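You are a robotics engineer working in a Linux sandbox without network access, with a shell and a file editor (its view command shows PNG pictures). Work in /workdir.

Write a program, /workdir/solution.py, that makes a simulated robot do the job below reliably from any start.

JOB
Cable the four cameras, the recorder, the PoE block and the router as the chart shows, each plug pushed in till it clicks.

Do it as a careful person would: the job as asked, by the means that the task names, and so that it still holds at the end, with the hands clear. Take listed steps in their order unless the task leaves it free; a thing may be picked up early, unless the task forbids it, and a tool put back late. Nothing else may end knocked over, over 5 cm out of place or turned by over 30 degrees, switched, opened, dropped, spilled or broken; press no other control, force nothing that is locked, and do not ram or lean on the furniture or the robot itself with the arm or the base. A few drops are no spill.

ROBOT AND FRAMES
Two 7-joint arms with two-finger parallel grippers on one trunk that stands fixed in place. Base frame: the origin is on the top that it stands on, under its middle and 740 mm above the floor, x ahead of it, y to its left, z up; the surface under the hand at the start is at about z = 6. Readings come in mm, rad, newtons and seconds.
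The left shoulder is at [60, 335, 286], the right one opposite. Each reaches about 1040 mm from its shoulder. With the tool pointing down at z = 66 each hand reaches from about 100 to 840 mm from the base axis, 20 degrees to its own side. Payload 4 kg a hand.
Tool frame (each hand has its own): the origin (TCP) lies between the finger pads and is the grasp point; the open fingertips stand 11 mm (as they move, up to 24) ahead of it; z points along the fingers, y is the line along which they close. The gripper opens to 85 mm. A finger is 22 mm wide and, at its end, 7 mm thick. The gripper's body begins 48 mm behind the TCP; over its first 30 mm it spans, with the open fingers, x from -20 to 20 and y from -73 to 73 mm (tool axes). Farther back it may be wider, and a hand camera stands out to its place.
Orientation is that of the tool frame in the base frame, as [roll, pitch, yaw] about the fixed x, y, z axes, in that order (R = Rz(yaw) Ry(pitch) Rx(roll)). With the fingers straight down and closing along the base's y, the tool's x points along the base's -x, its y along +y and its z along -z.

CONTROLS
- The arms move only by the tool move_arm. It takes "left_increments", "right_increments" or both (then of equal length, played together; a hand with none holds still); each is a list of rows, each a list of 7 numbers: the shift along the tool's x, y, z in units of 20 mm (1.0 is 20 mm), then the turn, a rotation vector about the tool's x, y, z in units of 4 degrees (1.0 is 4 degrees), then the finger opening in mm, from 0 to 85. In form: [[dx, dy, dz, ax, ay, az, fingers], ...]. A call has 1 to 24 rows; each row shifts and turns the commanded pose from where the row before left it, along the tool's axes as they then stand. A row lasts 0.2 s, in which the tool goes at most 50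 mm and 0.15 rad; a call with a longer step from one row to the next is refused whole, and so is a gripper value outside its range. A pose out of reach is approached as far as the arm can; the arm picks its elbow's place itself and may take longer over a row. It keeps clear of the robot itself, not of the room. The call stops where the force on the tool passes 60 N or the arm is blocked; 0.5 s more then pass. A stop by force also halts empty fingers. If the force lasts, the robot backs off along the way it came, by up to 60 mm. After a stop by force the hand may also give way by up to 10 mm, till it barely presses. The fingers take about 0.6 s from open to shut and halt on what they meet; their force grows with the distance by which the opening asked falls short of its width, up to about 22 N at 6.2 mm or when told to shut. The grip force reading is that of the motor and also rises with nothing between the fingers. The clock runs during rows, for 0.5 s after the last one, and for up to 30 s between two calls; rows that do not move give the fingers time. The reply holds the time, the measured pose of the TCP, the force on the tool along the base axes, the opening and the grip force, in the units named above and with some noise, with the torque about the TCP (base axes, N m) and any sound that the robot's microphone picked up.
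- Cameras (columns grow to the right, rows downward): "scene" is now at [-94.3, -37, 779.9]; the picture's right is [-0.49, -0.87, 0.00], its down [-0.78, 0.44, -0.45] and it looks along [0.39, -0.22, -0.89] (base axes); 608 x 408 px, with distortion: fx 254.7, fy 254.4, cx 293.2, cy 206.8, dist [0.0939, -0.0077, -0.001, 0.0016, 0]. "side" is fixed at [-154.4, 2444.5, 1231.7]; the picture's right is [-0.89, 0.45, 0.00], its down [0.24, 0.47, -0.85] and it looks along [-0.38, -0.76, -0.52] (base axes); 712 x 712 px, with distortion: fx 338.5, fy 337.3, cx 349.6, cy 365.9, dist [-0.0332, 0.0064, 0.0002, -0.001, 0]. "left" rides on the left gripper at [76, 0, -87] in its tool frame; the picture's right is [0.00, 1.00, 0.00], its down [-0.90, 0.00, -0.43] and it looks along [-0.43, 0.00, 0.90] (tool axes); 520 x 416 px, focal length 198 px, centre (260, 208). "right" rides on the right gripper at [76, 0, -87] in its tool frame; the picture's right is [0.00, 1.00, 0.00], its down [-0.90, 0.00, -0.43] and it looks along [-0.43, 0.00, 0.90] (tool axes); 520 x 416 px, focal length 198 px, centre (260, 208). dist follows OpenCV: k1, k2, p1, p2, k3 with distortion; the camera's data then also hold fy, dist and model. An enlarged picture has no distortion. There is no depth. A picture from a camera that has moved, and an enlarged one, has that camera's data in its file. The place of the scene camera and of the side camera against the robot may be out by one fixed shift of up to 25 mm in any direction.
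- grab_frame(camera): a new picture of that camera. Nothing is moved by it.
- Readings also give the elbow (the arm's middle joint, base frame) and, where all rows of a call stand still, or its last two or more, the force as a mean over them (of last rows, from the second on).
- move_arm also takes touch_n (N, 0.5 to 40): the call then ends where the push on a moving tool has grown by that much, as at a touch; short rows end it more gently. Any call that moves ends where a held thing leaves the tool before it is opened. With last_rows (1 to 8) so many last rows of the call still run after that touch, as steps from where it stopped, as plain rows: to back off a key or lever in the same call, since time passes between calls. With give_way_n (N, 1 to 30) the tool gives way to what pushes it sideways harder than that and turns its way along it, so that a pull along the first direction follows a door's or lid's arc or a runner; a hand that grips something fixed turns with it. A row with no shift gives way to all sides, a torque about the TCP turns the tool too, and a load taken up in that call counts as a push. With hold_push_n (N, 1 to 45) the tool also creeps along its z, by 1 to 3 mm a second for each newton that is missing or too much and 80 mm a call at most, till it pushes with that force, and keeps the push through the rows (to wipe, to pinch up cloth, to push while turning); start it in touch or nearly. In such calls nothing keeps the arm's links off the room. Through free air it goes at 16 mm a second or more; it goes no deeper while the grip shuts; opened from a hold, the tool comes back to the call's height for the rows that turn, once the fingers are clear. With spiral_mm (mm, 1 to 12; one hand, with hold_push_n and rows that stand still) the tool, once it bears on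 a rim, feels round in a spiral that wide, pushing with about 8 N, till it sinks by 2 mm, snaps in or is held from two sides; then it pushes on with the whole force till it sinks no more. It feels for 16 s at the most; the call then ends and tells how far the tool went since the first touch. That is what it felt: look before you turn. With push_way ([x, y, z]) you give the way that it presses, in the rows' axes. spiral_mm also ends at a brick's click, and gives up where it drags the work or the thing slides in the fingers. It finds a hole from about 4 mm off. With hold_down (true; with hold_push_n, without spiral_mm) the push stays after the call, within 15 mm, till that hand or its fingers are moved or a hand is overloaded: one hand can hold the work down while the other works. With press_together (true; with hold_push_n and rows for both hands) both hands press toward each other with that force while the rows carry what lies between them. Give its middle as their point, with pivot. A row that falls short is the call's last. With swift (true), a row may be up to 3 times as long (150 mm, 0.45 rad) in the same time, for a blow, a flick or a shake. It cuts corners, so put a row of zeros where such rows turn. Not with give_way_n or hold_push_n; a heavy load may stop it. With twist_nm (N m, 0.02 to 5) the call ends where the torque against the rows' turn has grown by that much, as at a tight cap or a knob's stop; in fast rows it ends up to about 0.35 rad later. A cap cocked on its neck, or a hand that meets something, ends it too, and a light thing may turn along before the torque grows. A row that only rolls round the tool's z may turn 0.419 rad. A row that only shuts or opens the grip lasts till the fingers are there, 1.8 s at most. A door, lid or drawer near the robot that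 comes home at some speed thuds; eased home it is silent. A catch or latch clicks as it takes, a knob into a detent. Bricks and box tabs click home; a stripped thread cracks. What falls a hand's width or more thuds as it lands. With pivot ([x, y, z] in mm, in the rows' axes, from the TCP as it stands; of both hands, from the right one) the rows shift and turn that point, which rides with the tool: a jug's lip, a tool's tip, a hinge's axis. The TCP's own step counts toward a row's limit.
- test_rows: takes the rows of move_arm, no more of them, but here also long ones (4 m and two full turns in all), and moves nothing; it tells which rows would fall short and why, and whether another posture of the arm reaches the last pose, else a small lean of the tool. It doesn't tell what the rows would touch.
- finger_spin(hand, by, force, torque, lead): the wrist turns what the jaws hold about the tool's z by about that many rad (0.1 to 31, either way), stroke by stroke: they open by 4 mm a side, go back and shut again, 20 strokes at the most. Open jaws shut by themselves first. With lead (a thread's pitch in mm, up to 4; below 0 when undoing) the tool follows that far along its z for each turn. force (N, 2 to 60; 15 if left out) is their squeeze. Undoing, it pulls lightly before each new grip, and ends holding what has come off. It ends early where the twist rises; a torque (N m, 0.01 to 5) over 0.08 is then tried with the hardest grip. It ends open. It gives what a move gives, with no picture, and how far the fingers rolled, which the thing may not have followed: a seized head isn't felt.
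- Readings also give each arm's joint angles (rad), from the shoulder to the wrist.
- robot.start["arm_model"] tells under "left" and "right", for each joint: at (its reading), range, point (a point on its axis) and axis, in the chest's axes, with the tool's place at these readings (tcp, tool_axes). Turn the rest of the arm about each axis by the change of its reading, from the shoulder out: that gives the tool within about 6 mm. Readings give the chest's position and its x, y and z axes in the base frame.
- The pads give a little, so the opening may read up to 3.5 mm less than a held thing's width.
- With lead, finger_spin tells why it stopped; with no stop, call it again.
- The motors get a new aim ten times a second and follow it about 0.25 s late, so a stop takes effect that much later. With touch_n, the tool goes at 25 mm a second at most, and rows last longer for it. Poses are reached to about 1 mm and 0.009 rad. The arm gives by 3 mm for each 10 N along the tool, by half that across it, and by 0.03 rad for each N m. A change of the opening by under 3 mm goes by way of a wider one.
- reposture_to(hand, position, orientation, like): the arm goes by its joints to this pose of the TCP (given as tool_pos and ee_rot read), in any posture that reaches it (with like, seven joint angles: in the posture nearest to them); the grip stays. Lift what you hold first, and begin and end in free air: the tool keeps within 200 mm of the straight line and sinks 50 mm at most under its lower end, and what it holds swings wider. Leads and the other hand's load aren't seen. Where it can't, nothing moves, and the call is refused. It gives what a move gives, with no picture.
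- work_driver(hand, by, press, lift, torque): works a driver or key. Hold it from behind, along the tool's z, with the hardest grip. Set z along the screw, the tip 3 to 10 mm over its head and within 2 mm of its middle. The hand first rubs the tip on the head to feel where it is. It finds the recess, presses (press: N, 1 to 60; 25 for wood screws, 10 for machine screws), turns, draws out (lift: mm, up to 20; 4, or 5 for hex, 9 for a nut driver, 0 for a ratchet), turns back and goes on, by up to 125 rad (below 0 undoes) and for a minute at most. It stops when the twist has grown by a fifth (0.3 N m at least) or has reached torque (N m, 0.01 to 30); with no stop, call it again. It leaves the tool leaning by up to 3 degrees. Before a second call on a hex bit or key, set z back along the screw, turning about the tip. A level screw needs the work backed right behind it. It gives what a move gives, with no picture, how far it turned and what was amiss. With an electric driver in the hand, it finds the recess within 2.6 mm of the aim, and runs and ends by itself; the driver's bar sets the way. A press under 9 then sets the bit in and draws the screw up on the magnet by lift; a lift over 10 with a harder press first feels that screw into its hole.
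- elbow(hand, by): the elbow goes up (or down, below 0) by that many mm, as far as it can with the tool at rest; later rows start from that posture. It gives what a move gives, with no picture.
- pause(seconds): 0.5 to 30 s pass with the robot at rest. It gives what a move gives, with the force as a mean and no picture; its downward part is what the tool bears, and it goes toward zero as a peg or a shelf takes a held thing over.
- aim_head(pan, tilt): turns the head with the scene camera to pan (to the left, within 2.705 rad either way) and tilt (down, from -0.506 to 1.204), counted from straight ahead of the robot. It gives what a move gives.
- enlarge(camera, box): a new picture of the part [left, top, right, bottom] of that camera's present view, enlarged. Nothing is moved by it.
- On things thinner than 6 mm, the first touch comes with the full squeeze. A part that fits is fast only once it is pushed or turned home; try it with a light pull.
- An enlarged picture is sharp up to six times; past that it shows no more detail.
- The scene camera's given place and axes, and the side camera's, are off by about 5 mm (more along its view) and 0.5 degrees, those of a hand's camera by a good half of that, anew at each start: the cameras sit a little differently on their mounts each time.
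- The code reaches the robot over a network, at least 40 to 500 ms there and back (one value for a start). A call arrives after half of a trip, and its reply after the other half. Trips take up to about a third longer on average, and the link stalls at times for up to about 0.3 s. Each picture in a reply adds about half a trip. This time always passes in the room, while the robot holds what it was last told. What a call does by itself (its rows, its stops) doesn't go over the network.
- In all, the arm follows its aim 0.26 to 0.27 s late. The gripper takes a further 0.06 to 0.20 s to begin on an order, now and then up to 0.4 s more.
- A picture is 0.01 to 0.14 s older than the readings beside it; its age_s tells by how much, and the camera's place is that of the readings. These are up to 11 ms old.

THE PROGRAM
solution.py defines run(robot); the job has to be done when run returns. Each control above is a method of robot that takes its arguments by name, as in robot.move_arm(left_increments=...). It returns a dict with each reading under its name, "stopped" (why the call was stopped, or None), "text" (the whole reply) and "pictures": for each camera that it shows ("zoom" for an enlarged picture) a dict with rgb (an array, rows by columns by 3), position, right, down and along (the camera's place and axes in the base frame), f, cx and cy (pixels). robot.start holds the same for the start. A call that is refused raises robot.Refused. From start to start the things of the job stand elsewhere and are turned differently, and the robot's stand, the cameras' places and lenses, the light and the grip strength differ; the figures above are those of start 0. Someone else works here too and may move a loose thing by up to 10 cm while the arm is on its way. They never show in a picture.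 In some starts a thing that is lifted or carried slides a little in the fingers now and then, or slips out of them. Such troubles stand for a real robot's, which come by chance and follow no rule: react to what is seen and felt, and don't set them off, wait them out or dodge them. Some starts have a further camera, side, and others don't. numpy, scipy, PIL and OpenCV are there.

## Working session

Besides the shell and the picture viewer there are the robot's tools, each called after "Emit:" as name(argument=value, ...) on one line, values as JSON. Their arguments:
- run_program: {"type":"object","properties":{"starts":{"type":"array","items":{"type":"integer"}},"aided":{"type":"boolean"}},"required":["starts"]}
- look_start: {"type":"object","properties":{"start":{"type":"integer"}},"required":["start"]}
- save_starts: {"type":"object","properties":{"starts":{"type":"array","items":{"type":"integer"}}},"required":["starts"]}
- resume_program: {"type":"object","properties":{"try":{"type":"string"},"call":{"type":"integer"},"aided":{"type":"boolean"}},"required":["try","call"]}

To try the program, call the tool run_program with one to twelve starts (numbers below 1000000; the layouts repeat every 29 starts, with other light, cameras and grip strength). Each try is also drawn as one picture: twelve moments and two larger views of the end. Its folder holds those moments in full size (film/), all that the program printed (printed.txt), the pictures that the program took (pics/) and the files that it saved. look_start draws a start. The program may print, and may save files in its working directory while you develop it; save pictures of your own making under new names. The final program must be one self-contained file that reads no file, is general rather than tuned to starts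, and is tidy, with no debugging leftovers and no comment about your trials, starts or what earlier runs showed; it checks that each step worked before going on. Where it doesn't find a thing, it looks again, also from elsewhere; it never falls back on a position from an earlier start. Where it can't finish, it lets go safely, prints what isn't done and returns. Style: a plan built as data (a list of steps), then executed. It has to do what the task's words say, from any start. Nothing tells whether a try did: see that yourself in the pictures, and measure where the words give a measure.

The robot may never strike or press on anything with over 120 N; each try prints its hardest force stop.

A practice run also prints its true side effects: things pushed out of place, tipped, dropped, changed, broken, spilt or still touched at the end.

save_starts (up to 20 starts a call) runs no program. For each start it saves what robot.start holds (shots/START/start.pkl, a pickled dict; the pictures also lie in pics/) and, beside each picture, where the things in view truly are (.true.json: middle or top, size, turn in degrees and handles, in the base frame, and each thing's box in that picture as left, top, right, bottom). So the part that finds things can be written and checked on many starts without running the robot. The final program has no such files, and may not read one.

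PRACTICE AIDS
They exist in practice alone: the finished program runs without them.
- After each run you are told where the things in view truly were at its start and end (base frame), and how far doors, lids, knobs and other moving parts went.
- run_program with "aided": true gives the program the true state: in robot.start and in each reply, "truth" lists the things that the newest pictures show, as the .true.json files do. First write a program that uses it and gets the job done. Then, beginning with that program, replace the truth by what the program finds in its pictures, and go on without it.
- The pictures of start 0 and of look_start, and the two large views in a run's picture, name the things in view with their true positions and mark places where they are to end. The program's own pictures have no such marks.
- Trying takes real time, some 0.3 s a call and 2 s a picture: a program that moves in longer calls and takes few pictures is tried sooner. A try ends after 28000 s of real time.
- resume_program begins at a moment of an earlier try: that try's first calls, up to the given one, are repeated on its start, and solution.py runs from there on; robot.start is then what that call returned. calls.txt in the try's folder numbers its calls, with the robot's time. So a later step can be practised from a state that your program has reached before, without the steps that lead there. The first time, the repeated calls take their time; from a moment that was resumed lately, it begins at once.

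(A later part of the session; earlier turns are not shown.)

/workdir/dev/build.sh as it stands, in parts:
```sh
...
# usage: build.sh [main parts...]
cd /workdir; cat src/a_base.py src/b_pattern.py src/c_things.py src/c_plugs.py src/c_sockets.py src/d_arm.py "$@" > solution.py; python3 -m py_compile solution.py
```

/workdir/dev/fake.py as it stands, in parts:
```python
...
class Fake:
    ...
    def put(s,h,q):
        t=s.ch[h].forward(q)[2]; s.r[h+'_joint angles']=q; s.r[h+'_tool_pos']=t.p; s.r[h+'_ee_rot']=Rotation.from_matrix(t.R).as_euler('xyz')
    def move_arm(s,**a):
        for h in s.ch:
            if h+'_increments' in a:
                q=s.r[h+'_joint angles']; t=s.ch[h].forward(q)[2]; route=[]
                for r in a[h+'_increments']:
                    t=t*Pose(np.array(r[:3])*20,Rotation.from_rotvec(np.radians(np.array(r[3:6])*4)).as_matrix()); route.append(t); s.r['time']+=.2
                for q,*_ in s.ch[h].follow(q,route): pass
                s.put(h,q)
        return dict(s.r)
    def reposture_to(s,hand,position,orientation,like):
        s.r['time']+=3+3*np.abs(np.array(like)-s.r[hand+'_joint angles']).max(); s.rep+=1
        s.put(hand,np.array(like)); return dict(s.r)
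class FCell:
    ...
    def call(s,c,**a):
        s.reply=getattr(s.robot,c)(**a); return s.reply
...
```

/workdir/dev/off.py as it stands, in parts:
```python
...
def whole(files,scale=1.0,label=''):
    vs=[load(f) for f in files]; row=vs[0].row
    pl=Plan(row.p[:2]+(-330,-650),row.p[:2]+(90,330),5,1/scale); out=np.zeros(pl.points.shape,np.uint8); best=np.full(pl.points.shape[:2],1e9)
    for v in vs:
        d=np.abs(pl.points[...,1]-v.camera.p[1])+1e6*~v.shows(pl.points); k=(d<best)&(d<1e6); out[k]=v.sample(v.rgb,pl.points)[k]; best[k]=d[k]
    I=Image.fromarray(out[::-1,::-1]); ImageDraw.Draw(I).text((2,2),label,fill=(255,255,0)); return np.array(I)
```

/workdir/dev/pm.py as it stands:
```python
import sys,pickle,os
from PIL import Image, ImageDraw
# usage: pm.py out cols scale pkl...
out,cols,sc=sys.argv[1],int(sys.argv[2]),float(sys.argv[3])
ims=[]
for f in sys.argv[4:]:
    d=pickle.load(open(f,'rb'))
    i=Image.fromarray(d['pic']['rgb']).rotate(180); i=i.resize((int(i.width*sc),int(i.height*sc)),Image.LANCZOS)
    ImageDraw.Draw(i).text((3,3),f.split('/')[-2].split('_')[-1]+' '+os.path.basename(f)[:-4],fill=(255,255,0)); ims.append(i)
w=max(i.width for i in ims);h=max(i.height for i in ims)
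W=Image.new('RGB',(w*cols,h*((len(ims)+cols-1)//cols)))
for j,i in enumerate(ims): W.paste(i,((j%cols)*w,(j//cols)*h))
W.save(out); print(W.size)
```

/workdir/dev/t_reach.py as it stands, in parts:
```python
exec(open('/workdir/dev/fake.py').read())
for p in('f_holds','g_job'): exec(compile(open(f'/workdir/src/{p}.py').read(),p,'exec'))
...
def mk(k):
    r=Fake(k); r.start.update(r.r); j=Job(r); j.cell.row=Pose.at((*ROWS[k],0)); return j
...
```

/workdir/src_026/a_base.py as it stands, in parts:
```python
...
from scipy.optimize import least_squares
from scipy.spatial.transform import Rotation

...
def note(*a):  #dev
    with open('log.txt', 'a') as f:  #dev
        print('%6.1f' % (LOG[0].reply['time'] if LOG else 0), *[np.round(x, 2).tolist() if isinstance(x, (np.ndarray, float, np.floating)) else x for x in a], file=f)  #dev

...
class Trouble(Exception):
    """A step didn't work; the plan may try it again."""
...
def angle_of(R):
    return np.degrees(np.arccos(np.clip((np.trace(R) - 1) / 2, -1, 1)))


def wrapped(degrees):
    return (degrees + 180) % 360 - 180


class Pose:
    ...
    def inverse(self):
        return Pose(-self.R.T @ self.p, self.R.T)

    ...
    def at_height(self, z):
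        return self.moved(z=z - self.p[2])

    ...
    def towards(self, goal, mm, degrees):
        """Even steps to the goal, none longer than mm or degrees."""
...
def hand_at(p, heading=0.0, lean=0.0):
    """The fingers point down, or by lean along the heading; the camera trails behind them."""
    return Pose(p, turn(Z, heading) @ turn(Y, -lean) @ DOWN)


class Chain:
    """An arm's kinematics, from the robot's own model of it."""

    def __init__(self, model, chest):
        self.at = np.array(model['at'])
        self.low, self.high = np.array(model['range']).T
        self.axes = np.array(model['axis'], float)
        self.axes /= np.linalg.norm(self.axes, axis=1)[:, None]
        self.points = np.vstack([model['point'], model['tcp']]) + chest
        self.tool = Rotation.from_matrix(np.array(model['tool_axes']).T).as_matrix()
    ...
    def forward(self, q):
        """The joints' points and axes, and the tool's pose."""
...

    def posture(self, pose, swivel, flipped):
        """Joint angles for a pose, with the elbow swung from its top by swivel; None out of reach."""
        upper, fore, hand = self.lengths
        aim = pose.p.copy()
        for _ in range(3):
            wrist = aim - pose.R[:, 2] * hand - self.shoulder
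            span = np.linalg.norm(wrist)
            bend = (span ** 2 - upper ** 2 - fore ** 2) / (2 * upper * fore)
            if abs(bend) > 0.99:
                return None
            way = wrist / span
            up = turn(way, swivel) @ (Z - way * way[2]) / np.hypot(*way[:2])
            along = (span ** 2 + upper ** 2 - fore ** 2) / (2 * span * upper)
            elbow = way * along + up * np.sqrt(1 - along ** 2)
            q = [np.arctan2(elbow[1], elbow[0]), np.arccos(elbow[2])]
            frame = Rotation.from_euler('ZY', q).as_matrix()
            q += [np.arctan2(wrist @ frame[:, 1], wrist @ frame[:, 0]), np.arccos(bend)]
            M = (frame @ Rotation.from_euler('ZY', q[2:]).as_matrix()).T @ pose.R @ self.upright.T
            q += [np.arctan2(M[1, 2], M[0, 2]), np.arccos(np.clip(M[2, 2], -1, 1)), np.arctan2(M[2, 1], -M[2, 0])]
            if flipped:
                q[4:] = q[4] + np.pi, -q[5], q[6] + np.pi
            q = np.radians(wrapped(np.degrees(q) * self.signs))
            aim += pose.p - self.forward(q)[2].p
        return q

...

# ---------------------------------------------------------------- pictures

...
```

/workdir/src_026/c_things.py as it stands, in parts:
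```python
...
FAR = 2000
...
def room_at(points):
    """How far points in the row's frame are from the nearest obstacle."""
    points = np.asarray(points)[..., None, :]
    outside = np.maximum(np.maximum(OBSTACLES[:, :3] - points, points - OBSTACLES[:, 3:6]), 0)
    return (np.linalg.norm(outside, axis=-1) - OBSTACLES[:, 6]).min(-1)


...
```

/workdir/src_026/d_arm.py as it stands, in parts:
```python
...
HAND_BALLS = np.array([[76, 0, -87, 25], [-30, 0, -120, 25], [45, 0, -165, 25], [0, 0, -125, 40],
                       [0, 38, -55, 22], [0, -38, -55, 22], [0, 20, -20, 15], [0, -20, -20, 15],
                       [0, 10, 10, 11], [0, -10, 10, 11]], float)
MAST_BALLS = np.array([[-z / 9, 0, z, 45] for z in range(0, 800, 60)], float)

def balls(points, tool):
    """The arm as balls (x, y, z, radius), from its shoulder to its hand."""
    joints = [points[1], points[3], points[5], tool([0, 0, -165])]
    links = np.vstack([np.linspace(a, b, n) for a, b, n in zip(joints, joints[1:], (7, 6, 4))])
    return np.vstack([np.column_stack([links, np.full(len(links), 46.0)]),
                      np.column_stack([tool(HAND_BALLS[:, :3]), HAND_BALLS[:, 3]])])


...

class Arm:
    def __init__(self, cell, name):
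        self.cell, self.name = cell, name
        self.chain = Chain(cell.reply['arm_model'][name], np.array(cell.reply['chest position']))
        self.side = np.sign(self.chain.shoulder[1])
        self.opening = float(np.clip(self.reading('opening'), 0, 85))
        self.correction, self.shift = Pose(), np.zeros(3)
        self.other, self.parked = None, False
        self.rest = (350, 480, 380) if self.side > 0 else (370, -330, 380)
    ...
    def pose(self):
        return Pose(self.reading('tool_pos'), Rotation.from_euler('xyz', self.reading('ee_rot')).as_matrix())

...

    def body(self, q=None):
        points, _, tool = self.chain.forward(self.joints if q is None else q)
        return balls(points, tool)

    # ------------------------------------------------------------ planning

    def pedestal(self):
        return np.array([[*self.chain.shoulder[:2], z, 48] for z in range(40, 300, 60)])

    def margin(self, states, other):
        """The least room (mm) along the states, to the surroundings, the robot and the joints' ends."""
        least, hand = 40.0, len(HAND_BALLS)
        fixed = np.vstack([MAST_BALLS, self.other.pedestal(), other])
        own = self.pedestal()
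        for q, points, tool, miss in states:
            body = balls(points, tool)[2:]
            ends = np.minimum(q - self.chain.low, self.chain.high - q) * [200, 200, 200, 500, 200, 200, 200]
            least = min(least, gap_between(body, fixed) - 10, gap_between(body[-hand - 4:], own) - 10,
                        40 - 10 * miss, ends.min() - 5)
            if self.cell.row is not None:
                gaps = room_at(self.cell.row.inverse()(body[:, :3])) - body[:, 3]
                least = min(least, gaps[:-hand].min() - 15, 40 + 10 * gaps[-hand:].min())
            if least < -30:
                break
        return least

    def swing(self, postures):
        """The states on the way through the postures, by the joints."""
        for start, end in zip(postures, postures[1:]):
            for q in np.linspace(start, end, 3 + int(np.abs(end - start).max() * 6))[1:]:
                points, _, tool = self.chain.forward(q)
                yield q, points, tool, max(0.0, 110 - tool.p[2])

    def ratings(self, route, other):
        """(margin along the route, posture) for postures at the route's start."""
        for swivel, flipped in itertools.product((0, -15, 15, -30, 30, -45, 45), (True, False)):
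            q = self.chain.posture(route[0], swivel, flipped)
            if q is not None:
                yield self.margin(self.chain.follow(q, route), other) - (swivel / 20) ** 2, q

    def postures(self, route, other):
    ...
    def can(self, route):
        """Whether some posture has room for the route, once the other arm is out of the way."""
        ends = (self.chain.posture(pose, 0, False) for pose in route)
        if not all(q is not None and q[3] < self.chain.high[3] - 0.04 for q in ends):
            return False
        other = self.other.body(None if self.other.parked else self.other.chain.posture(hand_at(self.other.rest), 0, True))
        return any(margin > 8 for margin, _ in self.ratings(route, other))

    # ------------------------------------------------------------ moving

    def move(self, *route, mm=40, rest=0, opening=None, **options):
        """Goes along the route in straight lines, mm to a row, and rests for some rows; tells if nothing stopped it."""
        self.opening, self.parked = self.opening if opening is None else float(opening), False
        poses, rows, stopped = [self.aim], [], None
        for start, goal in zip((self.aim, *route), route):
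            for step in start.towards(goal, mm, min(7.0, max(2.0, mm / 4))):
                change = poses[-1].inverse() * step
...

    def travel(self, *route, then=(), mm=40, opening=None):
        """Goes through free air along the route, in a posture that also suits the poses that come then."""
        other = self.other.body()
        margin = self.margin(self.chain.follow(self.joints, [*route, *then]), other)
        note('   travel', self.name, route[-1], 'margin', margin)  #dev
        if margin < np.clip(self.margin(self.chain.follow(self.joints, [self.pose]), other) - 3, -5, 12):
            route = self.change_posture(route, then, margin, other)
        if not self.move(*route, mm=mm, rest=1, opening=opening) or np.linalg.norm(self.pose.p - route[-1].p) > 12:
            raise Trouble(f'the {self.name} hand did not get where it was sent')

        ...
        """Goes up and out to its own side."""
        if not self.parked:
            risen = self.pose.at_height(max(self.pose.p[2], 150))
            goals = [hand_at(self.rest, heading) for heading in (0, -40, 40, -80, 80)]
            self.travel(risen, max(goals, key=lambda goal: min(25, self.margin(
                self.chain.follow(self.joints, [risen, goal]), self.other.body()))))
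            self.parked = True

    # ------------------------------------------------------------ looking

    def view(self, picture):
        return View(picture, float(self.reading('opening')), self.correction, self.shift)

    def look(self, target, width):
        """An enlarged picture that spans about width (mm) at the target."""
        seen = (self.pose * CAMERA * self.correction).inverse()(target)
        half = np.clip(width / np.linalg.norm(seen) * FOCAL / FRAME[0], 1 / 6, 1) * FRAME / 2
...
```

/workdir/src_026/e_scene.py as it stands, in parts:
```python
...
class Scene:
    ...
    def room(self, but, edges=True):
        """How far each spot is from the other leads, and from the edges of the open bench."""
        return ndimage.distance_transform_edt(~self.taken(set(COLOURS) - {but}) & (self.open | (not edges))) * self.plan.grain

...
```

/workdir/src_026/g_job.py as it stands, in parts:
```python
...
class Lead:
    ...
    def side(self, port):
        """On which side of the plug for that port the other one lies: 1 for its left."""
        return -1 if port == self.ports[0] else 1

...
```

```bash
cd /workdir && for s in 1 4 14 17 23; do echo "== $s"; grep -E "socket|SLIDE|slid|landed|PULLED|TROUBLE.*(socket|camera)|SEATED.*camera [BC]" runs/026_start$s/log.txt | grep -v "^ *[0-9.]* #" | cut -c1-130 | head -42; done
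```

```text
== 1
 124.2 socket <24.5 49.7 8.5 | 1.9 -0.0 0.0> 0.77
 124.2 socket <102.9 83.6 8.5 | 0.2 -0.0 0.0> 0.77
 131.6 SLIDE [24.54, 49.68, 8.52] [-14.6, 44.98, 0.0] [-0.48, 0.84, -0.5]
 135.8 slid [-14.68, 45.84, -4.9] [0.3, -1.1, -0.2]
 140.5 socket <25.4 69.2 8.5 | -7.6 -0.0 0.0> 0.77
 140.5 socket <102.7 83.3 8.5 | -0.5 -0.0 0.0> 0.76
 399.8 socket <25.3 69.3 8.5 | -7.5 -0.0 0.0> 0.77
 399.8 socket <102.6 83.3 8.5 | 0.1 -0.0 0.0> 0.76
 407.1 socket near <25.1 69.7 8.5 | -7.2 1.5 1.7> 0.8 lean 10
 423.2 landed <8.8 86.8 8.2 | -0.1 -0.3 -0.1> [0.7, -0.3, 0.6]
 441.6 socket held <0.4 -0.0 -0.0 | -0.8 0.0 0.0> 0.79 1.0 front 1.53
 452.5 socket held <0.0 0.1 -0.0 | 0.0 0.0 0.0> 0.79 1.0 front 1.53
 479.4 SEATED orange camera C
1077.3 socket <14.4 29.5 8.5 | -12.1 -0.0 0.0> 0.32
1077.3 socket <104.5 85.6 8.5 | -0.4 -0.0 0.0> 0.76
1085.2 socket near <104.4 85.7 8.5 | -0.7 1.5 -0.3> 0.8 lean 10
1104.1 landed <10.0 71.1 8.8 | 0.1 -0.4 -0.0> [4.2, 2.4, 0.5]
1120.4 socket held <4.0 -1.8 -0.0 | 3.4 0.0 0.0> 0.79 1.0 front -5.02
1120.4 TROUBLE the socket of camera B does not sit well in the fingers
1134.4 socket <13.4 31.4 8.5 | -2.1 -0.0 0.0> 0.47
1134.4 socket <25.8 74.9 8.5 | 3.6 -0.0 0.0> 0.77
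1141.9 socket near <25.8 75.3 8.2 | 4.4 0.2 2.4> 0.8 lean 10
1157.9 landed <10.9 71.5 10.3 | 0.3 -0.7 0.0> [2.7, 0.8, -0.6]
1172.3 socket held <3.9 -2.1 -0.0 | 5.8 0.0 0.0> 0.78 1.0 front -5.04
1172.3 TROUBLE the socket of camera B does not sit well in the fingers
1185.9 socket <13.5 29.3 8.5 | -12.1 -0.0 0.0> 0.44
1185.9 socket <24.5 74.7 8.5 | 4.6 -0.0 0.0> 0.77
1193.1 socket near <24.5 75.2 7.7 | 4.6 0.3 1.8> 0.8 lean 10
1209.2 landed <10.7 71.8 8.4 | 0.4 -0.5 -0.0> [2.8, 1.0, -0.4]
1223.5 socket held <3.9 -2.7 -0.0 | 3.3 0.0 0.0> 0.79 1.0 front -5.57
1223.5 TROUBLE the socket of camera B does not sit well in the fingers
1237.2 socket <13.3 29.6 8.5 | -12.2 -0.0 0.0> 0.43
1237.2 socket <24.5 74.0 8.5 | 3.7 -0.0 0.0> 0.77
1244.5 socket near <24.5 74.2 7.6 | 3.9 0.4 0.8> 0.8 lean 10
1260.7 landed <10.9 71.6 8.5 | 0.5 -0.3 0.5> [3.7, 2.4, -0.3]
1275.2 socket held <3.5 -2.3 -0.0 | 2.8 0.0 0.0> 0.79 1.0 front -4.45
1275.2 TROUBLE the socket of camera B does not sit well in the fingers
1275.2 TROUBLE the socket of camera B does not sit well in the fingers
1669.0 socket <13.4 29.4 8.5 | -12.1 -0.0 0.0> 0.41
1669.0 socket <24.0 73.8 8.5 | 4.3 -0.0 0.0> 0.77
1676.4 socket near <24.0 73.9 8.2 | 4.3 0.8 0.4> 0.8 lean 10
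1693.1 landed <8.5 102.1 8.7 | -0.1 -0.1 -0.2> [0.0, -1.2, 0.2]
== 4
  92.5 socket <99.1 87.1 7.8 | 3.1 -0.0 0.0> 0.76
  92.5 socket <145.4 91.1 7.8 | 7.1 -0.0 0.0> 0.75
  98.9 socket near <142.0 89.6 13.8 | 5.9 5.1 -3.8> 0.74 lean 20
 118.3 socket <25.2 110.4 7.8 | -18.6 -0.0 0.0> 0.79
 118.3 socket <70.7 93.9 7.8 | 35.6 -0.0 0.0> 0.63
 125.1 socket near <68.6 90.5 18.9 | 33.5 14.7 -15.3> 0.5 lean 10
 139.7 PULLED True True
 349.3 socket <17.5 97.9 7.8 | -8.9 -0.0 0.0> 0.8
 349.3 socket <20.3 74.8 7.8 | 1.8 -0.0 0.0> 0.77
 355.2 SLIDE [17.55, 97.92, 7.79] [0.05, 45.0, 0.0] [-0.09, 0.26, -0.2]
 358.8 slid [-0.09, 45.46, 0.0] [0.1, -1.5, 3.5]
 363.1 socket <18.1 133.6 7.8 | -24.3 -0.0 0.0> 0.8
 363.1 socket <36.5 110.0 7.8 | -17.2 -0.0 0.0> 0.69
 369.0 SLIDE [18.08, 133.62, 7.79] [0.01, 11.38, 0.0] [-0.42, 0.46, -0.3]
 370.4 slid [0.98, 9.66, -0.5] [0.0, -2.3, 4.5]
 374.4 socket <19.3 140.3 7.8 | -27.7 -0.0 0.0> 0.79
 374.4 socket <38.8 114.4 7.8 | -20.3 -0.0 0.0> 0.69
 380.6 SLIDE [19.28, 140.25, 7.79] [0.01, 4.75, 0.0] [-0.17, 0.26, -0.5]
 381.6 slid [0.53, 2.86, -0.6] [0.0, -1.6, 3.9]
 385.6 socket <20.3 142.6 7.8 | -28.9 -0.0 0.0> 0.79
 385.6 socket <40.0 116.0 7.8 | -21.1 -0.0 0.0> 0.69
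 391.8 SLIDE [20.32, 142.62, 7.79] [0.0, 2.38, 0.0] [0.62, 0.74, -0.2]
 392.6 slid [0.32, 1.64, -0.2] [-0.6, -0.8, 2.5]
 396.6 socket <20.6 142.9 7.8 | -29.2 -0.0 0.0> 0.79
 396.6 socket <40.1 116.0 7.8 | -20.6 -0.0 0.0> 0.71
 402.8 socket near <38.2 113.4 14.2 | -20.2 3.9 -15.0> 0.76 lean 10
 416.0 landed <8.9 69.8 14.2 | -0.3 -0.2 0.0> [1.0, 0.1, 0.0]
 422.4 landed <7.8 101.2 14.0 | 0.1 -0.0 0.2> [2.6, 0.0, -0.9]
 428.1 landed <7.5 86.2 13.9 | 0.1 0.2 -0.2> [0.9, 0.1, 0.6]
 429.6 TROUBLE the socket of camera C found no flat place
 440.6 socket <16.6 136.1 7.8 | -26.7 -0.0 0.0> 0.81
 440.6 socket <37.5 119.0 7.8 | -98.2 -0.0 0.0> 0.74
 460.5 socket near <38.3 115.6 7.4 | -99.2 -14.5 1.6> 0.7 lean 0
 476.1 socket <17.3 137.3 7.8 | -26.7 -0.0 0.0> 0.81
 476.1 socket <25.1 110.2 7.8 | -8.5 -0.0 0.0> 0.73
 482.1 SLIDE [17.35, 137.32, 7.79] [0.01, 7.68, 0.0] [-0.14, 0.19, 0.2]
 483.3 slid [0.46, 5.99, -0.4] [0.1, -0.5, 3.1]
 487.6 socket <18.5 137.7 7.8 | -26.8 -0.0 0.0> 0.8
 487.6 socket <25.3 110.4 7.8 | -9.3 -0.0 0.0> 0.76
 493.7 SLIDE [18.53, 137.69, 7.79] [0.01, 7.31, 0.0] [0.19, -0.26, -0.6]
 494.9 slid [0.89, 4.84, -0.5] [-0.3, -1.9, 3.7]
 499.1 socket <18.3 138.3 7.8 | -27.6 -0.0 0.0> 0.8
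== 14
  90.3 socket <97.7 92.1 8.6 | -10.1 -0.0 0.0> 0.76
  90.3 socket <141.0 88.5 8.6 | 11.9 -0.0 0.0> 0.75
 102.0 socket near <139.6 88.6 10.7 | 12.2 2.5 0.9> 0.79 lean 20
 120.9 PULLED True True
 454.8 socket <26.5 125.1 8.6 | -20.4 -0.0 0.0> 0.78
 454.8 socket <34.1 82.5 8.6 | 11.3 -0.0 0.0> 0.77
 462.2 SLIDE [26.53, 125.1, 8.59] [0.02, 19.9, 0.0] [-0.08, -0.05, -0.6]
 464.6 slid [0.62, 17.45, -0.6] [-0.5, -0.9, 4.4]
 469.2 socket <26.1 139.7 8.6 | -25.4 -0.0 0.0> 0.78
 469.2 socket <33.9 82.3 8.6 | 11.5 -0.0 0.0> 0.77
 477.1 socket near <36.6 79.8 9.8 | 12.6 -11.2 -14.8> 0.79 lean 10
 493.3 landed <8.2 70.1 8.2 | -0.1 -0.0 0.1> [0.7, 0.2, -0.9]
 511.4 socket held <-2.0 -0.2 -0.0 | 0.5 -0.0 0.0> 0.8 1.0 front 3.09
 521.5 socket held <-0.2 0.1 -0.0 | 0.0 -0.0 0.0> 0.8 1.0 front 3.25
 546.5 SEATED orange camera C
1565.3 socket <19.5 76.3 8.6 | 8.4 -0.0 0.0> 0.78
1565.3 socket <26.1 139.4 8.6 | -25.3 -0.0 0.0> 0.78
1573.4 SLIDE [26.07, 139.36, 8.59] [-15.05, -44.98, 0.0] [0.21, -0.64, -0.5]
1577.5 slid [-14.89, -45.94, 0.8] [0.4, -0.1, 4.5]
1582.3 socket <19.7 74.5 8.6 | 8.0 -0.0 0.0> 0.78
1582.3 socket <22.8 98.7 8.6 | -3.6 -0.0 0.0> 0.77
1585.7 socket <19.5 74.5 8.6 | 7.7 -0.0 0.0> 0.78
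1585.7 socket <22.7 98.7 8.6 | -3.6 -0.0 0.0> 0.77
1589.4 socket <19.5 74.3 8.6 | 8.1 -0.0 0.0> 0.78
1589.4 socket <22.7 98.6 8.6 | -3.5 -0.0 0.0> 0.77
1593.4 socket <19.5 74.5 8.6 | 7.8 -0.0 0.0> 0.78
1593.4 socket <22.7 98.6 8.6 | -3.1 -0.0 0.0> 0.77
== 17
 114.1 socket <100.0 90.2 8.2 | -1.4 -0.0 0.0> 0.78
 114.1 socket <146.8 87.9 8.2 | 10.7 -0.0 0.0> 0.78
 120.6 socket near <146.7 88.0 8.6 | 10.4 -0.5 0.0> 0.8 lean 20
 137.5 PULLED True True
 255.4 socket <21.9 66.7 8.2 | 11.6 -0.0 0.0> 0.77
 255.4 socket <73.4 130.2 8.2 | -12.9 -0.0 0.0> 0.61
 261.9 socket near <74.8 125.4 10.3 | -10.5 -14.7 -15.4> 0.73 lean 0
 276.9 landed <7.3 102.0 7.0 | -0.1 -0.1 -0.0> [0.7, -0.6, -0.2]
 294.9 socket held <2.3 0.2 0.0 | -0.1 -0.0 -0.0> 0.81 1.0 front -0.36
 305.2 socket held <0.0 0.0 0.0 | -0.1 -0.0 0.0> 0.8 1.0 front -0.4
 326.1 SEATED orange camera C
 582.8 socket <17.8 81.2 8.2 | 12.3 -0.0 0.0> 0.79
 582.8 socket <31.0 47.6 8.2 | 19.8 -0.0 0.0> 0.73
 588.9 SLIDE [30.99, 47.56, 8.24] [-14.98, 45.01, 0.0] [0.17, 0.31, 0.8]
 592.8 slid [-14.23, 43.81, 0.9] [0.5, -3.1, 4.2]
 596.9 socket <25.6 60.1 8.2 | 11.9 -0.0 0.0> 0.71
 596.9 socket <27.4 97.9 8.2 | 8.7 -0.0 0.0> 0.76
 600.1 socket <25.6 60.5 8.2 | 11.4 -0.0 0.0> 0.72
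 600.1 socket <27.4 98.1 8.2 | 9.0 -0.0 0.0> 0.76
 603.2 socket <25.7 60.3 8.2 | 11.8 -0.0 0.0> 0.72
 603.2 socket <27.5 98.0 8.2 | 8.9 -0.0 0.0> 0.76
 606.4 socket <25.7 60.3 8.2 | 11.8 -0.0 0.0> 0.72
 606.4 socket <27.5 98.0 8.2 | 8.9 -0.0 0.0> 0.76
 662.8 socket <25.6 60.1 8.2 | 11.9 -0.0 0.0> 0.71
 662.8 socket <27.3 97.7 8.2 | 9.3 -0.0 0.0> 0.77
 665.4 socket <25.5 60.4 8.2 | 11.8 -0.0 0.0> 0.71
 665.4 socket <27.3 98.0 8.2 | 9.0 -0.0 0.0> 0.76
 668.6 socket <25.7 60.1 8.2 | 12.0 -0.0 0.0> 0.71
 668.6 socket <27.4 97.8 8.2 | 9.2 -0.0 0.0> 0.76
 671.5 socket <25.6 60.3 8.2 | 12.1 -0.0 0.0> 0.71
 671.5 socket <27.2 97.9 8.2 | 9.2 -0.0 0.0> 0.76
 762.4 socket <25.6 60.2 8.2 | 11.8 -0.0 0.0> 0.71
 762.4 socket <27.1 97.8 8.2 | 9.3 -0.0 0.0> 0.76
 765.1 socket <25.5 60.3 8.2 | 11.6 -0.0 0.0> 0.71
 765.1 socket <27.1 97.8 8.2 | 9.4 -0.0 0.0> 0.77
 767.9 socket <25.5 60.2 8.2 | 11.8 -0.0 0.0> 0.72
 767.9 socket <27.1 97.8 8.2 | 9.2 -0.0 0.0> 0.76
 770.8 socket <25.5 60.3 8.2 | 11.7 -0.0 0.0> 0.71
 770.8 socket <27.1 97.8 8.2 | 9.5 -0.0 0.0> 0.77
 823.8 socket <25.5 60.5 8.2 | 11.4 -0.0 0.0> 0.72
 823.8 socket <27.1 97.8 8.2 | 9.4 -0.0 0.0> 0.76
 827.1 socket <25.5 60.5 8.2 | 11.6 -0.0 0.0> 0.72
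== 23
  84.1 socket <102.6 86.0 8.5 | 0.5 -0.0 0.0> 0.78
  84.1 socket <148.5 89.9 8.5 | 8.3 -0.0 0.0> 0.77
  95.6 socket near <148.4 89.9 8.8 | 7.9 0.0 -0.9> 0.8 lean 20
 116.4 PULLED True True
 272.4 socket <36.5 120.1 8.5 | -16.5 -0.0 0.0> 0.62
 272.4 socket <98.3 75.1 8.5 | 8.4 -0.0 0.0> 0.78
 274.9 socket <36.6 118.1 8.5 | -14.1 -0.0 0.0> 0.75
 274.9 socket <98.3 74.9 8.5 | 7.8 -0.0 0.0> 0.78
 281.6 socket near <35.1 115.7 11.2 | -14.0 2.1 -15.0> 0.71 lean 10
 296.1 landed <8.6 87.5 11.5 | 0.2 -0.1 0.1> [1.3, 0.4, 0.4]
 302.7 landed <8.0 69.8 11.5 | -0.1 -0.2 0.1> [2.8, 0.1, 0.6]
 309.8 landed <8.1 101.9 12.0 | -0.2 -0.1 0.0> [1.4, 0.5, -0.4]
 311.6 TROUBLE the socket of camera C found no flat place
 323.6 socket <20.8 112.3 8.5 | -1.6 -0.0 0.0> 0.58
 323.6 socket <100.1 89.0 8.5 | -1.0 -0.0 0.0> 0.78
 330.2 socket near <20.8 111.2 11.6 | 3.4 1.2 -15.0> 0.56 lean 10
 344.6 landed <7.5 86.1 11.9 | -0.0 -0.2 0.2> [0.4, -0.5, 0.7]
 351.1 landed <8.1 70.6 11.9 | 0.0 0.3 -0.2> [0.2, -0.1, 0.7]
 358.0 landed <8.7 101.4 11.6 | -0.0 0.0 0.2> [1.0, -0.5, 0.7]
 359.7 TROUBLE the socket of camera C found no flat place
 371.5 socket <22.8 118.4 8.5 | -4.5 -0.0 0.0> 0.54
 371.5 socket <99.4 92.5 8.5 | -3.3 -0.0 0.0> 0.78
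 374.0 socket <22.8 115.2 8.5 | -2.8 -0.0 0.0> 0.74
 374.0 socket <99.5 91.9 8.5 | -3.8 -0.0 0.0> 0.78
 380.9 socket near <22.5 112.1 11.2 | 3.4 0.9 -15.0> 0.63 lean 10
 394.9 landed <8.6 87.8 11.1 | 0.1 -0.2 0.1> [1.0, 0.1, 0.0]
 412.9 socket held <-3.0 -0.3 -0.0 | 0.1 -0.0 -0.0> 0.8 1.0 front 4.24
 422.7 socket held <-0.1 0.0 -0.0 | -0.1 -0.0 -0.0> 0.8 1.0 front 4.34
 449.9 SEATED orange camera C
 579.5 socket <9.4 62.0 8.5 | 1.7 -0.0 0.0> 0.8
 579.5 socket <98.8 97.3 8.5 | -7.2 -0.0 0.0> 0.78
 586.5 socket near <99.4 97.1 7.8 | -7.1 -2.5 -0.5> 0.81 lean 10
 603.4 landed <8.4 103.0 8.2 | 0.1 -0.4 0.1> [1.8, 1.6, -0.2]
 619.7 socket held <-1.4 -1.1 -0.0 | 2.5 -0.0 -0.0> 0.8 1.0 front 2.41
 630.0 socket held <0.0 0.0 -0.0 | -0.1 -0.0 -0.0> 0.79 1.0 front 2.36
 646.4 SEATED red camera B
```

```bash
cd /workdir && cat dev/pp.sh; for s in 4 14 17 23; do grep -E "^ *[0-9.]* #.*(socket|raised|parted)" runs/026_start$s/log.txt | head -9 | awk '{printf "%s%s ", $2,$3}'; echo; done
```

```text
#!/bin/bash
# pp.sh run cols scale start:num ...
r=$1;c=$2;s=$3;shift 3; f=""
for a in "$@"; do f="$f $(ls runs/${r}_start${a%%:*}/$(printf %03d ${a##*:})_*.pkl)"; done
python3 dev/pm.py v/a.png $c $s $f
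#14sockets #15socket #16raised #17sockets #18socket #19raised #20parted #40sockets #41sockets 
#14sockets #15socket #16raised #17parted #45sockets #46sockets #47socket #112sockets #113sockets 
#14sockets #15socket #16raised #17parted #28sockets #29socket #53sockets #54sockets #55sockets 
#14sockets #15socket #16raised #17parted #32sockets #33sockets #34socket #35sockets #36socket 
```

```bash
cd /workdir && dev/pp.sh 026 4 0.62 4:14 4:16 4:17 4:40 14:14 14:16 14:17 14:45 17:14 17:16 17:17 17:28 23:14 23:16 23:17 23:32
```

```text
(1288, 1028)
```

View /workdir/v/a.png

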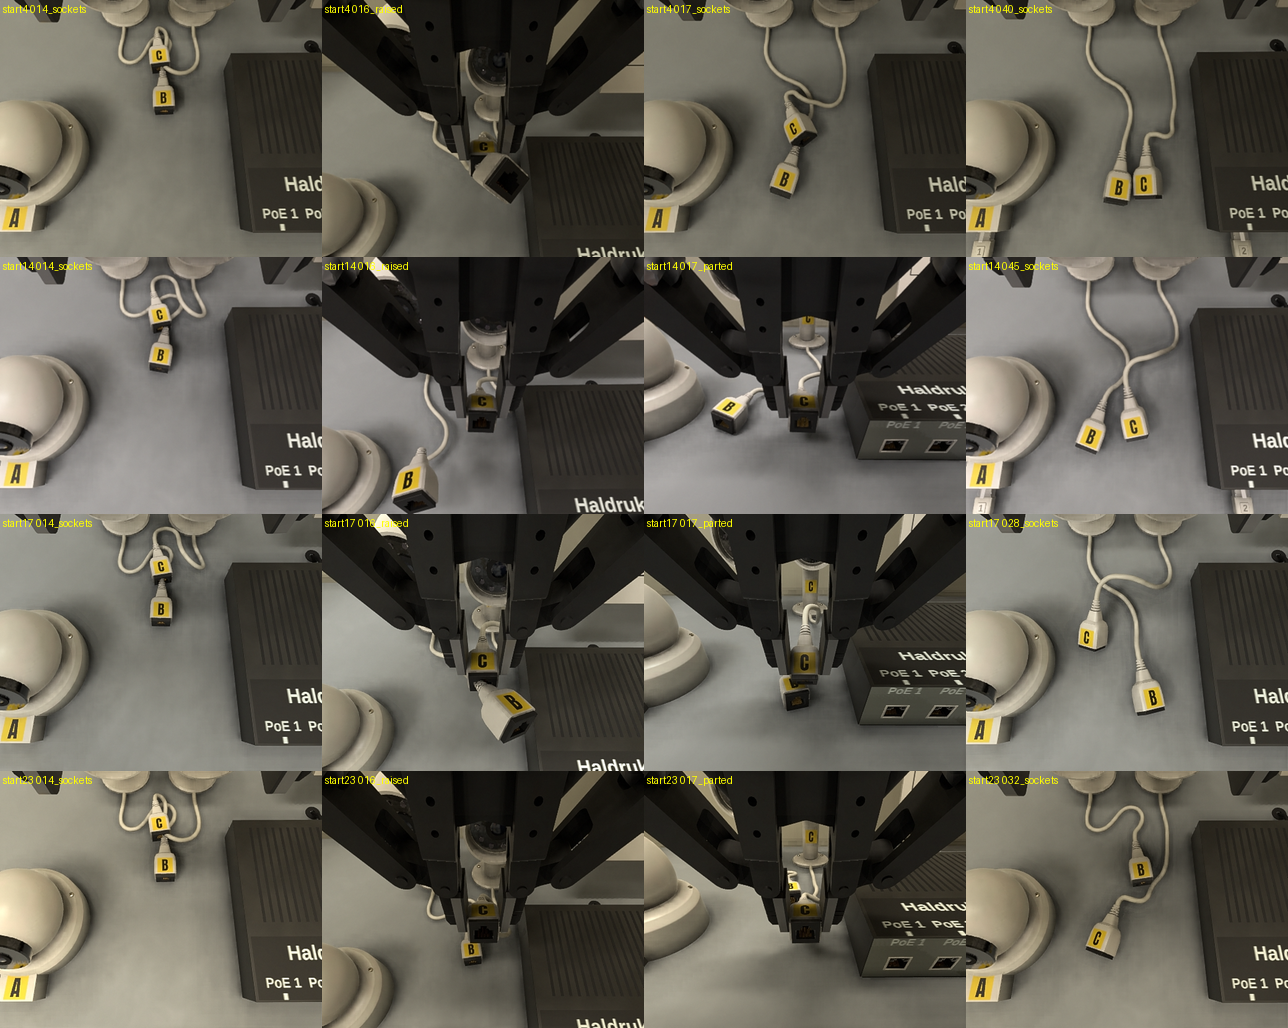

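```bash
cd /workdir && python3 - <<'EOF'
import re
s=open('src/a_base.py').read()
a=s.index('    def posture(self, pose, swivel, flipped):'); b=s.index('# ---------------------------------------------------------------- pictures')
s=s[:a]+'''    def postures(self, poses):
        """Joint angles by pose, branch of shoulder and wrist, and swivel; and the elbow's place by pose and swivel."""
        upper, fore, hand = self.lengths
        wrists = np.array([[pose(-hand * Z)] for pose in poses]) - self.shoulder
        span = np.linalg.norm(wrists, axis=2, keepdims=True)
        way = wrists / span
        up = (Z - way * way[..., 2:]) / np.linalg.norm(way[..., :2], axis=2, keepdims=True)
        out = np.cos(SWIVELS)[:, None] * up + np.sin(SWIVELS)[:, None] * np.cross(way, up)
        along = np.clip((span ** 2 + upper ** 2 - fore ** 2) / (2 * span * upper), -1, 1)
        elbows = way * along + out * np.sqrt(1 - along ** 2)
        q, frames = [], np.eye(3)
        for link in (elbows, wrists - upper * elbows, np.array([[pose.R[:, 2]] for pose in poses])):
            x, y, z = np.moveaxis((link[..., None] * frames).sum(-2), -1, 0)
            q += [np.arctan2(y, x), np.arctan2(np.hypot(x, y), z)]
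            frames = frames @ Rotation.from_euler('ZY', np.reshape(q[-2:], (2, -1)).T).as_matrix().reshape(*x.shape, 3, 3)
        rest = frames.swapaxes(2, 3) @ np.array([[pose.R @ self.upright.T] for pose in poses])
        q = np.stack([*q, np.arctan2(rest[..., 1, 0], rest[..., 0, 0])], -1)[:, None]
        flips = np.array([[[a, 0, a, 0, b, 0, b]] for a in (0, 1) for b in (0, 1)])
        q = (q + np.pi * flips) * np.array([[[1, a, 1, 1, 1, b, 1]] for a in (1, -1) for b in (1, -1)])
        return np.radians(wrapped(np.degrees(q) * self.signs)), self.shoulder + upper * elbows

    def follow(self, q, goal):
        """The posture that the arm comes to by itself when its tool goes to the goal."""
        points, axes, tool = self.forward(q)
        for step in (*tool.towards(goal, 20, 4), goal):
            J = np.vstack([np.cross(axes, points[7] - points[:7]).T / 1000, axes.T])
            miss = np.append((step.p - tool.p) / 1000, Rotation.from_matrix(step.R @ tool.R.T).as_rotvec())
            q = q + J.T @ np.linalg.solve(J @ J.T + 1e-5 * np.eye(6), miss)
            points, axes, tool = self.forward(q)
        return q


'''+s[b:]
s=s.replace('''class Chain:
''','''SWIVELS = np.radians(np.arange(-64, 65, 4))   # of the elbow from its top, about the line from shoulder to wrist


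class Chain:
''')
s=s.replace("from scipy.spatial.transform import Rotation","from scipy.spatial.distance import cdist\nfrom scipy.spatial.transform import Rotation")
open('src/a_base.py','w').write(s)

s=open('src/d_arm.py').read()
a=s.index('def balls(points, tool):'); b=s.index('class Arm:')
s=s[:a]+'''def link_balls(*joints):
    """Balls (x, y, z, radius) along the links from joint to joint."""
    joints = np.broadcast_arrays(*joints)
    points = np.concatenate([np.linspace(a, b, 7, axis=-2)[..., 1:, :] for a, b in zip(joints, joints[1:])], -2)
    return np.concatenate([points, np.full_like(points[..., :1], 46)], -1)


def hand_balls(tool):
    return np.column_stack([tool(HAND_BALLS[:, :3]), HAND_BALLS[:, 3]])


def gap_between(balls, others):
    """The least gap from each set of balls to the others."""
    gaps = (cdist(balls[..., :3].reshape(-1, 3), others[:, :3]) - others[:, 3]).min(1)
    return (gaps.reshape(balls.shape[:-1]) - balls[..., 3]).min(-1)


def shoulder_freedom(q):
    """Where this is small, the elbow is hard to foresee."""
    return np.hypot(np.sin(q[..., 1]), np.cos(q[..., 2]))


def stations_of(route):
    return [route[0], *(step for start, goal in zip(route, route[1:]) for step in start.towards(goal, 40, 7))]


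STEERING, NO_WAY = 1.5, 1e4   # the costs of swinging the elbow aside, and of what cannot be done


def tolls(rooms, least):
    """The cost of postures with those kinds of room."""
    return (10 * np.exp(-np.maximum(rooms, -10) / 6) + NO_WAY * (rooms < least)).sum(0)


class Course:
    """For each posture that an arm can have at each station of its way, what the rest of the way costs."""

    def __init__(self, arm, stations, other, joints=None):
        postures, elbows = arm.chain.postures(stations)
        self.stations, self.postures = stations, postures.reshape(len(stations), -1, 7)
        rooms = arm.rooms(postures, elbows, stations, other).reshape(-1, *self.postures.shape[:2])
        least = 5 if joints is None else np.minimum(0, rooms[:, :1, self.nearest(0, joints), None] - 3)
        own_costs = tolls(rooms, least) + 0.3 * np.tile(SWIVELS, 4) ** 2
        apart = np.abs(np.subtract.outer(*[np.arange(rooms.shape[2])] * 2))
        steering = STEERING * (apart > 0) + 0.05 * apart
        self.leeway, self.costs, self.aims = rooms[0], np.zeros_like(own_costs), np.zeros(own_costs.shape, int)
        next_postures, next_costs = self.postures[-1], 6 * own_costs[-1]   # the arm stays a while at the end
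        for i in reversed(range(len(stations))):
            jumps, barred = cdist(self.postures[i], next_postures), own_costs[i] >= NO_WAY
            breaks = (np.abs(np.diff(self.postures[i], axis=0)).max(1) > 1) | barred[1:] | barred[:-1]
            parts = np.cumsum(np.append(0, breaks | (stations[i].p[2] < 80)))
            options = next_costs[jumps.argmin(1)] + NO_WAY * (jumps.min(1) > 1.2) + steering + NO_WAY * (parts[:, None] != parts)
            self.aims[i], self.costs[i] = options.argmin(1), own_costs[i] + options.min(1)
            next_postures, next_costs = self.postures[i], self.costs[i]

    def nearest(self, index, q):
        return np.linalg.norm(self.postures[index] - q, axis=1).argmin()

    def cost(self, q):
        return self.costs[0, self.nearest(0, q)]

    def beginnings(self):
        """The best posture to begin in, for each branch."""
        best = self.costs[0].reshape(4, -1).argmin(1) + np.arange(4) * len(SWIVELS)
        return self.postures[0, best[self.costs[0, best] < NO_WAY]]

    def steering(self, q):
        """The postures by which the elbow is to be swung aside before the arm sets out."""
        now = self.nearest(0, q)
        aim = self.aims[0, now]
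        return self.postures[0, np.linspace(now, aim, 1 + (abs(aim - now) + 4) // 5).round().astype(int)[1:]]

    def free_run(self, chain, q, last):
        """The station up to which the elbow can be left to itself."""
        doubt = -10
        for index in range(1, last + 1):
            q = chain.follow(q, self.stations[index])
            now = self.nearest(index, q)
            doubt += 4 if shoulder_freedom(q) > 0.45 else 20
            if self.costs[index, now] >= NO_WAY or self.leeway[index, now] < doubt:
                return max(1, index - 1)
            if self.aims[index, now] != now:
                return index
        return last


'''+s[b:]
a=s.index('    def body(self, q=None):'); b=s.index('    # ------------------------------------------------------------ moving')
s=s[:a]+'''    def body(self, q=None):
        points, _, tool = self.chain.forward(self.joints if q is None else q)
        return np.vstack([link_balls(*points[1:6:2], tool(-165 * Z)), hand_balls(tool)])

    # ------------------------------------------------------------ planning

    def pedestal(self):
        return np.array([[*self.chain.shoulder[:2], z, 48] for z in range(40, 300, 60)])

    def rooms(self, q, elbows, tools, other):
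        """The room (mm) of postures: of links and hand to the surroundings and to the robot, and in the joints."""
        wrists, flanges = (np.array([[tool(-back * Z)] for tool in tools]) for back in (self.chain.lengths[2], 165))
        links = link_balls(self.chain.shoulder, elbows, wrists, flanges)[:, None, :, 1:]
        hands = np.array([[[hand_balls(tool)]] for tool in tools])
        fixed, row = np.vstack([MAST_BALLS, self.other.pedestal(), other]), self.cell.row
        gaps = [FAR if row is None else (room_at(row.inverse()(balls[..., :3])) - balls[..., 3]).min(-1) for balls in (links, hands)]
        ends = np.minimum(q - self.chain.low, self.chain.high - q) * [200, 200, 200, 500, 200, 200, 200]
        return np.array(np.broadcast_arrays(
            gaps[0] - 15, 40 + 10 * gaps[1],
            np.minimum(gap_between(links, fixed), gap_between(hands, fixed)) - 10,
            np.minimum(gap_between(links[..., -7:, :], self.pedestal()), gap_between(hands, self.pedestal())) - 10,
            ends.min(-1) - 5, np.minimum(8 + 50 * shoulder_freedom(q), 12 + 80 * np.abs(q[..., 5]))))

    def course(self, route):
        """The course from where the arm is."""
        return Course(self, stations_of([self.aim, *route]), self.other.body(), self.joints)

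    def can(self, route):
        """Whether the arm has room for the route, once the other one is out of the way."""
        at_rest = self.other.chain.postures([hand_at(self.other.rest)])[0][0, 0, len(SWIVELS) // 2]
        return len(Course(self, stations_of(route), self.other.body(None if self.other.parked else at_rest)).beginnings()) > 0

    def swing(self, goal):
        """The postures on the way to the goal by the joints, and the elbow's places and the tool's poses in them."""
        postures = np.linspace(self.joints, goal, 3 + int(np.abs(goal - self.joints).max() * 6))[1:]
        states = [self.chain.forward(q) for q in postures]
        return postures, np.array([points[3] for points, _, _ in states]), [tool for _, _, tool in states]

    def swing_cost(self, goal):
        postures, elbows, tools = self.swing(goal)
        rooms = self.rooms(postures[:, None, None], elbows[:, None], tools, self.other.body())[:4]
        return tolls(rooms, 0).sum() + NO_WAY * any(tool.p[2] < 110 for tool in tools) + 3 + 1.5 * np.abs(goal - self.joints).max()

'''+s[b:]
a=s.index('    def travel(self, *route'); b=s.index('    # ------------------------------------------------------------ looking')
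s=s[:a]+'''    def steer(self, route, then=(), **options):
        """Goes along the route, swinging the elbow aside where it lacks room for that or for what comes then."""
        stations, beyond = stations_of([self.aim, *route])[1:], stations_of([route[-1], *then])[1:]
        while True:
            course = Course(self, [self.aim, *stations, *beyond], self.other.body(), self.joints)
            if course.cost(self.joints) >= NO_WAY:
                raise Trouble(f'the {self.name} arm has no room for its way')
            for q in course.steering(self.joints):
                self.reposture(course.stations[0], q)
                note('   steered', self.name, q, self.joints - q)  #dev
            if not stations:
                return True
            count = course.free_run(self.chain, self.joints, len(stations))
            if not self.move(*stations[:count], **options):
                return False
            if course.leeway[count, course.nearest(count, self.joints)] < 15: note('   LEEWAY', course.leeway[count, course.nearest(count, self.joints)], self.joints)  #dev
            stations = stations[count:]

    def travel(self, *route, then=(), opening=None):
        """Goes through free air along the route, in a posture that also suits the poses that come then."""
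        course = self.course([*route, *then])
        cost = course.cost(self.joints)
        note('   travel', self.name, route[-1], 'cost', cost)  #dev
        if cost > min(course.costs[0].min() + 15, 100):
            route = self.change_posture(route, then, min(cost, NO_WAY))
        if not self.steer(route, then, mm=41, rest=1, opening=opening) or np.linalg.norm(self.pose.p - route[-1].p) > 12:
            raise Trouble(f'the {self.name} hand did not get where it was sent')

    def change_posture(self, route, then, cost):
        """Takes a posture that costs less, over the route's start or high up, if there is one; gives the route that is left."""
        first = next((i for i, pose in enumerate(route) if np.linalg.norm((pose.p - self.aim.p)[:2]) > 3), len(route) - 1)
        aloft, risen = (400, 200 * self.side, 450), self.aim.at_height(max(self.aim.p[2], 140))
        starts = [route[first].at_height(max(route[first].p[2], z)) for z in (140, 280)] + [Pose(aloft, route[first].R)]
        courses = [Course(self, stations_of([start, *route[first:], *then]), self.other.body()) for start in starts]
        choices = [(course.cost(q), q) for course in courses for q in course.beginnings()]
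        for by_aloft in (False, True):
            if not any(rest + (40 if by_aloft else 8) < cost for rest, _ in choices):
                break
            self.steer(self.way_to(aloft) if by_aloft else [risen], mm=41)
            total, q = min(((rest + self.swing_cost(q), q) for rest, q in choices), key=lambda choice: choice[0])
            if total < min(cost, NO_WAY if by_aloft else min(rest for rest, _ in choices) + 40):
                note('   reposture', self.name, q, by_aloft, total)  #dev
                self.swing_to(q)
                return route[first:]
        return route

    def reposture(self, pose, q):
        self.cell.call('reposture_to', hand=self.name, position=pose.p.tolist(), like=q.tolist(),
                       orientation=Rotation.from_matrix(pose.R).as_euler('xyz').tolist())
        self.aim, self.parked = self.pose, False

    def swing_to(self, q, splits=3):
        """Goes to the posture by the joints, in parts where the robot refuses the whole."""
        tools, half = self.swing(q)[2], (self.joints + q) / 2
        path = np.array([tool.p for tool in tools])
        chord = np.linspace(self.pose.p, path[-1], len(path) + 1)[1:]
        if not splits:
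            return self.reposture(tools[-1], q)
        if np.linalg.norm(path - chord, axis=1).max() < 170 and path[:, 2].min() > chord[:, 2].min() - 40:
            with suppress(Trouble):
                return self.reposture(tools[-1], q)
        self.swing_to(half, splits - 1)
        self.swing_to(q, splits - 1)

    def way_to(self, point):
        """The easiest route up and to the point, with the fingers down."""
        risen, heading = self.aim.at_height(max(self.aim.p[2], 150)), wrapped(self.aim.heading + 180)
        routes = [[risen, hand_at(point, heading)] for heading in (0, -45, 45, -90, 90, heading)]
        return min(routes, key=lambda route: self.course(route).cost(self.joints))

    def park(self):
        """Goes up and out to its own side."""
        if not self.parked:
            self.travel(*self.way_to(self.rest))
            self.parked = True

'''+s[b:]
open('src/d_arm.py','w').write(s)
s=open('dev/fake.py').read()
s=s.replace("for q,*_ in s.ch[h].follow(q,route): pass","for g in route: q=s.ch[h].follow(q,g)\n                s.r['time']+=.8; s.calls+=1").replace("s.rep=0","s.rep=0; s.calls=0")
s=s.replace("s.put(hand,np.array(like)); return","s.put(hand,s.ch[hand].follow(np.array(like),Pose(position,Rotation.from_euler('xyz',orientation).as_matrix()))); return")
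s=s[:s.index('def why')]
open('dev/fake.py','w').write(s)
EOF
cat dev/off.py | head -20; cat > /tmp/t1.py <<'EOF'
exec(open('/workdir/dev/t_reach.py').read().split("if __name__")[0])
j=mk(0); a=j.cell.right
poses=[hand_at((400,-200,100),20,10),hand_at((250,-400,30),-50,-10),hand_at((500,100,300),0,27)]
q,e=a.chain.postures(poses); print(q.shape,e.shape,a.chain.lengths,a.chain.signs)
for i,p in enumerate(poses):
    er=[]
    for b in range(4):
        for s in (0,8,16,24,32):
            pts,_,t=a.chain.forward(q[i,b,s]); er.append((np.linalg.norm(t.p-p.p),angle_of(t.R.T@p.R),np.linalg.norm(pts[3]-e[i,s])))
    print(np.round(np.max(er,0),2))
t=time.time(); c=a.course(poses); print(len(c.stations),time.time()-t,c.cost(a.joints),c.costs[0].min())
EOF
python3 /tmp/t1.py
```

```text
import sys,pickle,glob,json,os
sys.path.insert(0,'/workdir')
import numpy as np
np.set_printoptions(precision=2,suppress=True,linewidth=170)
src=''.join(open(f'/workdir/src/{p}.py').read() for p in os.environ.get('PARTS','a_base b_pattern c_things c_plugs c_sockets d_arm').split())
exec(compile(src,'parts','exec'))
def note(*a): 
    if VERB[0]: print(*a)
VERB=[False]
def load(f,corr=None,opening=85,**k):
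    d=pickle.load(open(f,'rb'))
    v=View(d['pic'],d.get('opening',opening),corr if corr is not None else Pose(*d['corr']),d.get('shift',np.zeros(3))); v.d=d; v.name=f
    if d.get('row') is not None: v.row=Pose(*d['row'])
    return v
from PIL import Image, ImageDraw
def cal_run(r,h,row):
    vs=[load(f'/workdir/runs/{r}/{h}_cal{i}.pkl',Pose()) for i in range(4)]
    px=[find_marks(v,row) for v in vs]
    def un(x): return Pose(x[:3],Rotation.from_rotvec(np.radians(x[3:6])).as_matrix()),Pose.at([*x[6:8],x[9]],x[8])
    def mis(x):
(3, 4, 33, 7) (3, 33, 3) [420.8  314.42 309.5 ] [ 1.  1. -1.  1. -1.  1. -1.]
[24.81  0.01 18.21]
[24.79  0.01 18.22]
[24.84  0.02 18.22]
34 0.12168550491333008 90487.9713778239 90486.00227883729
```

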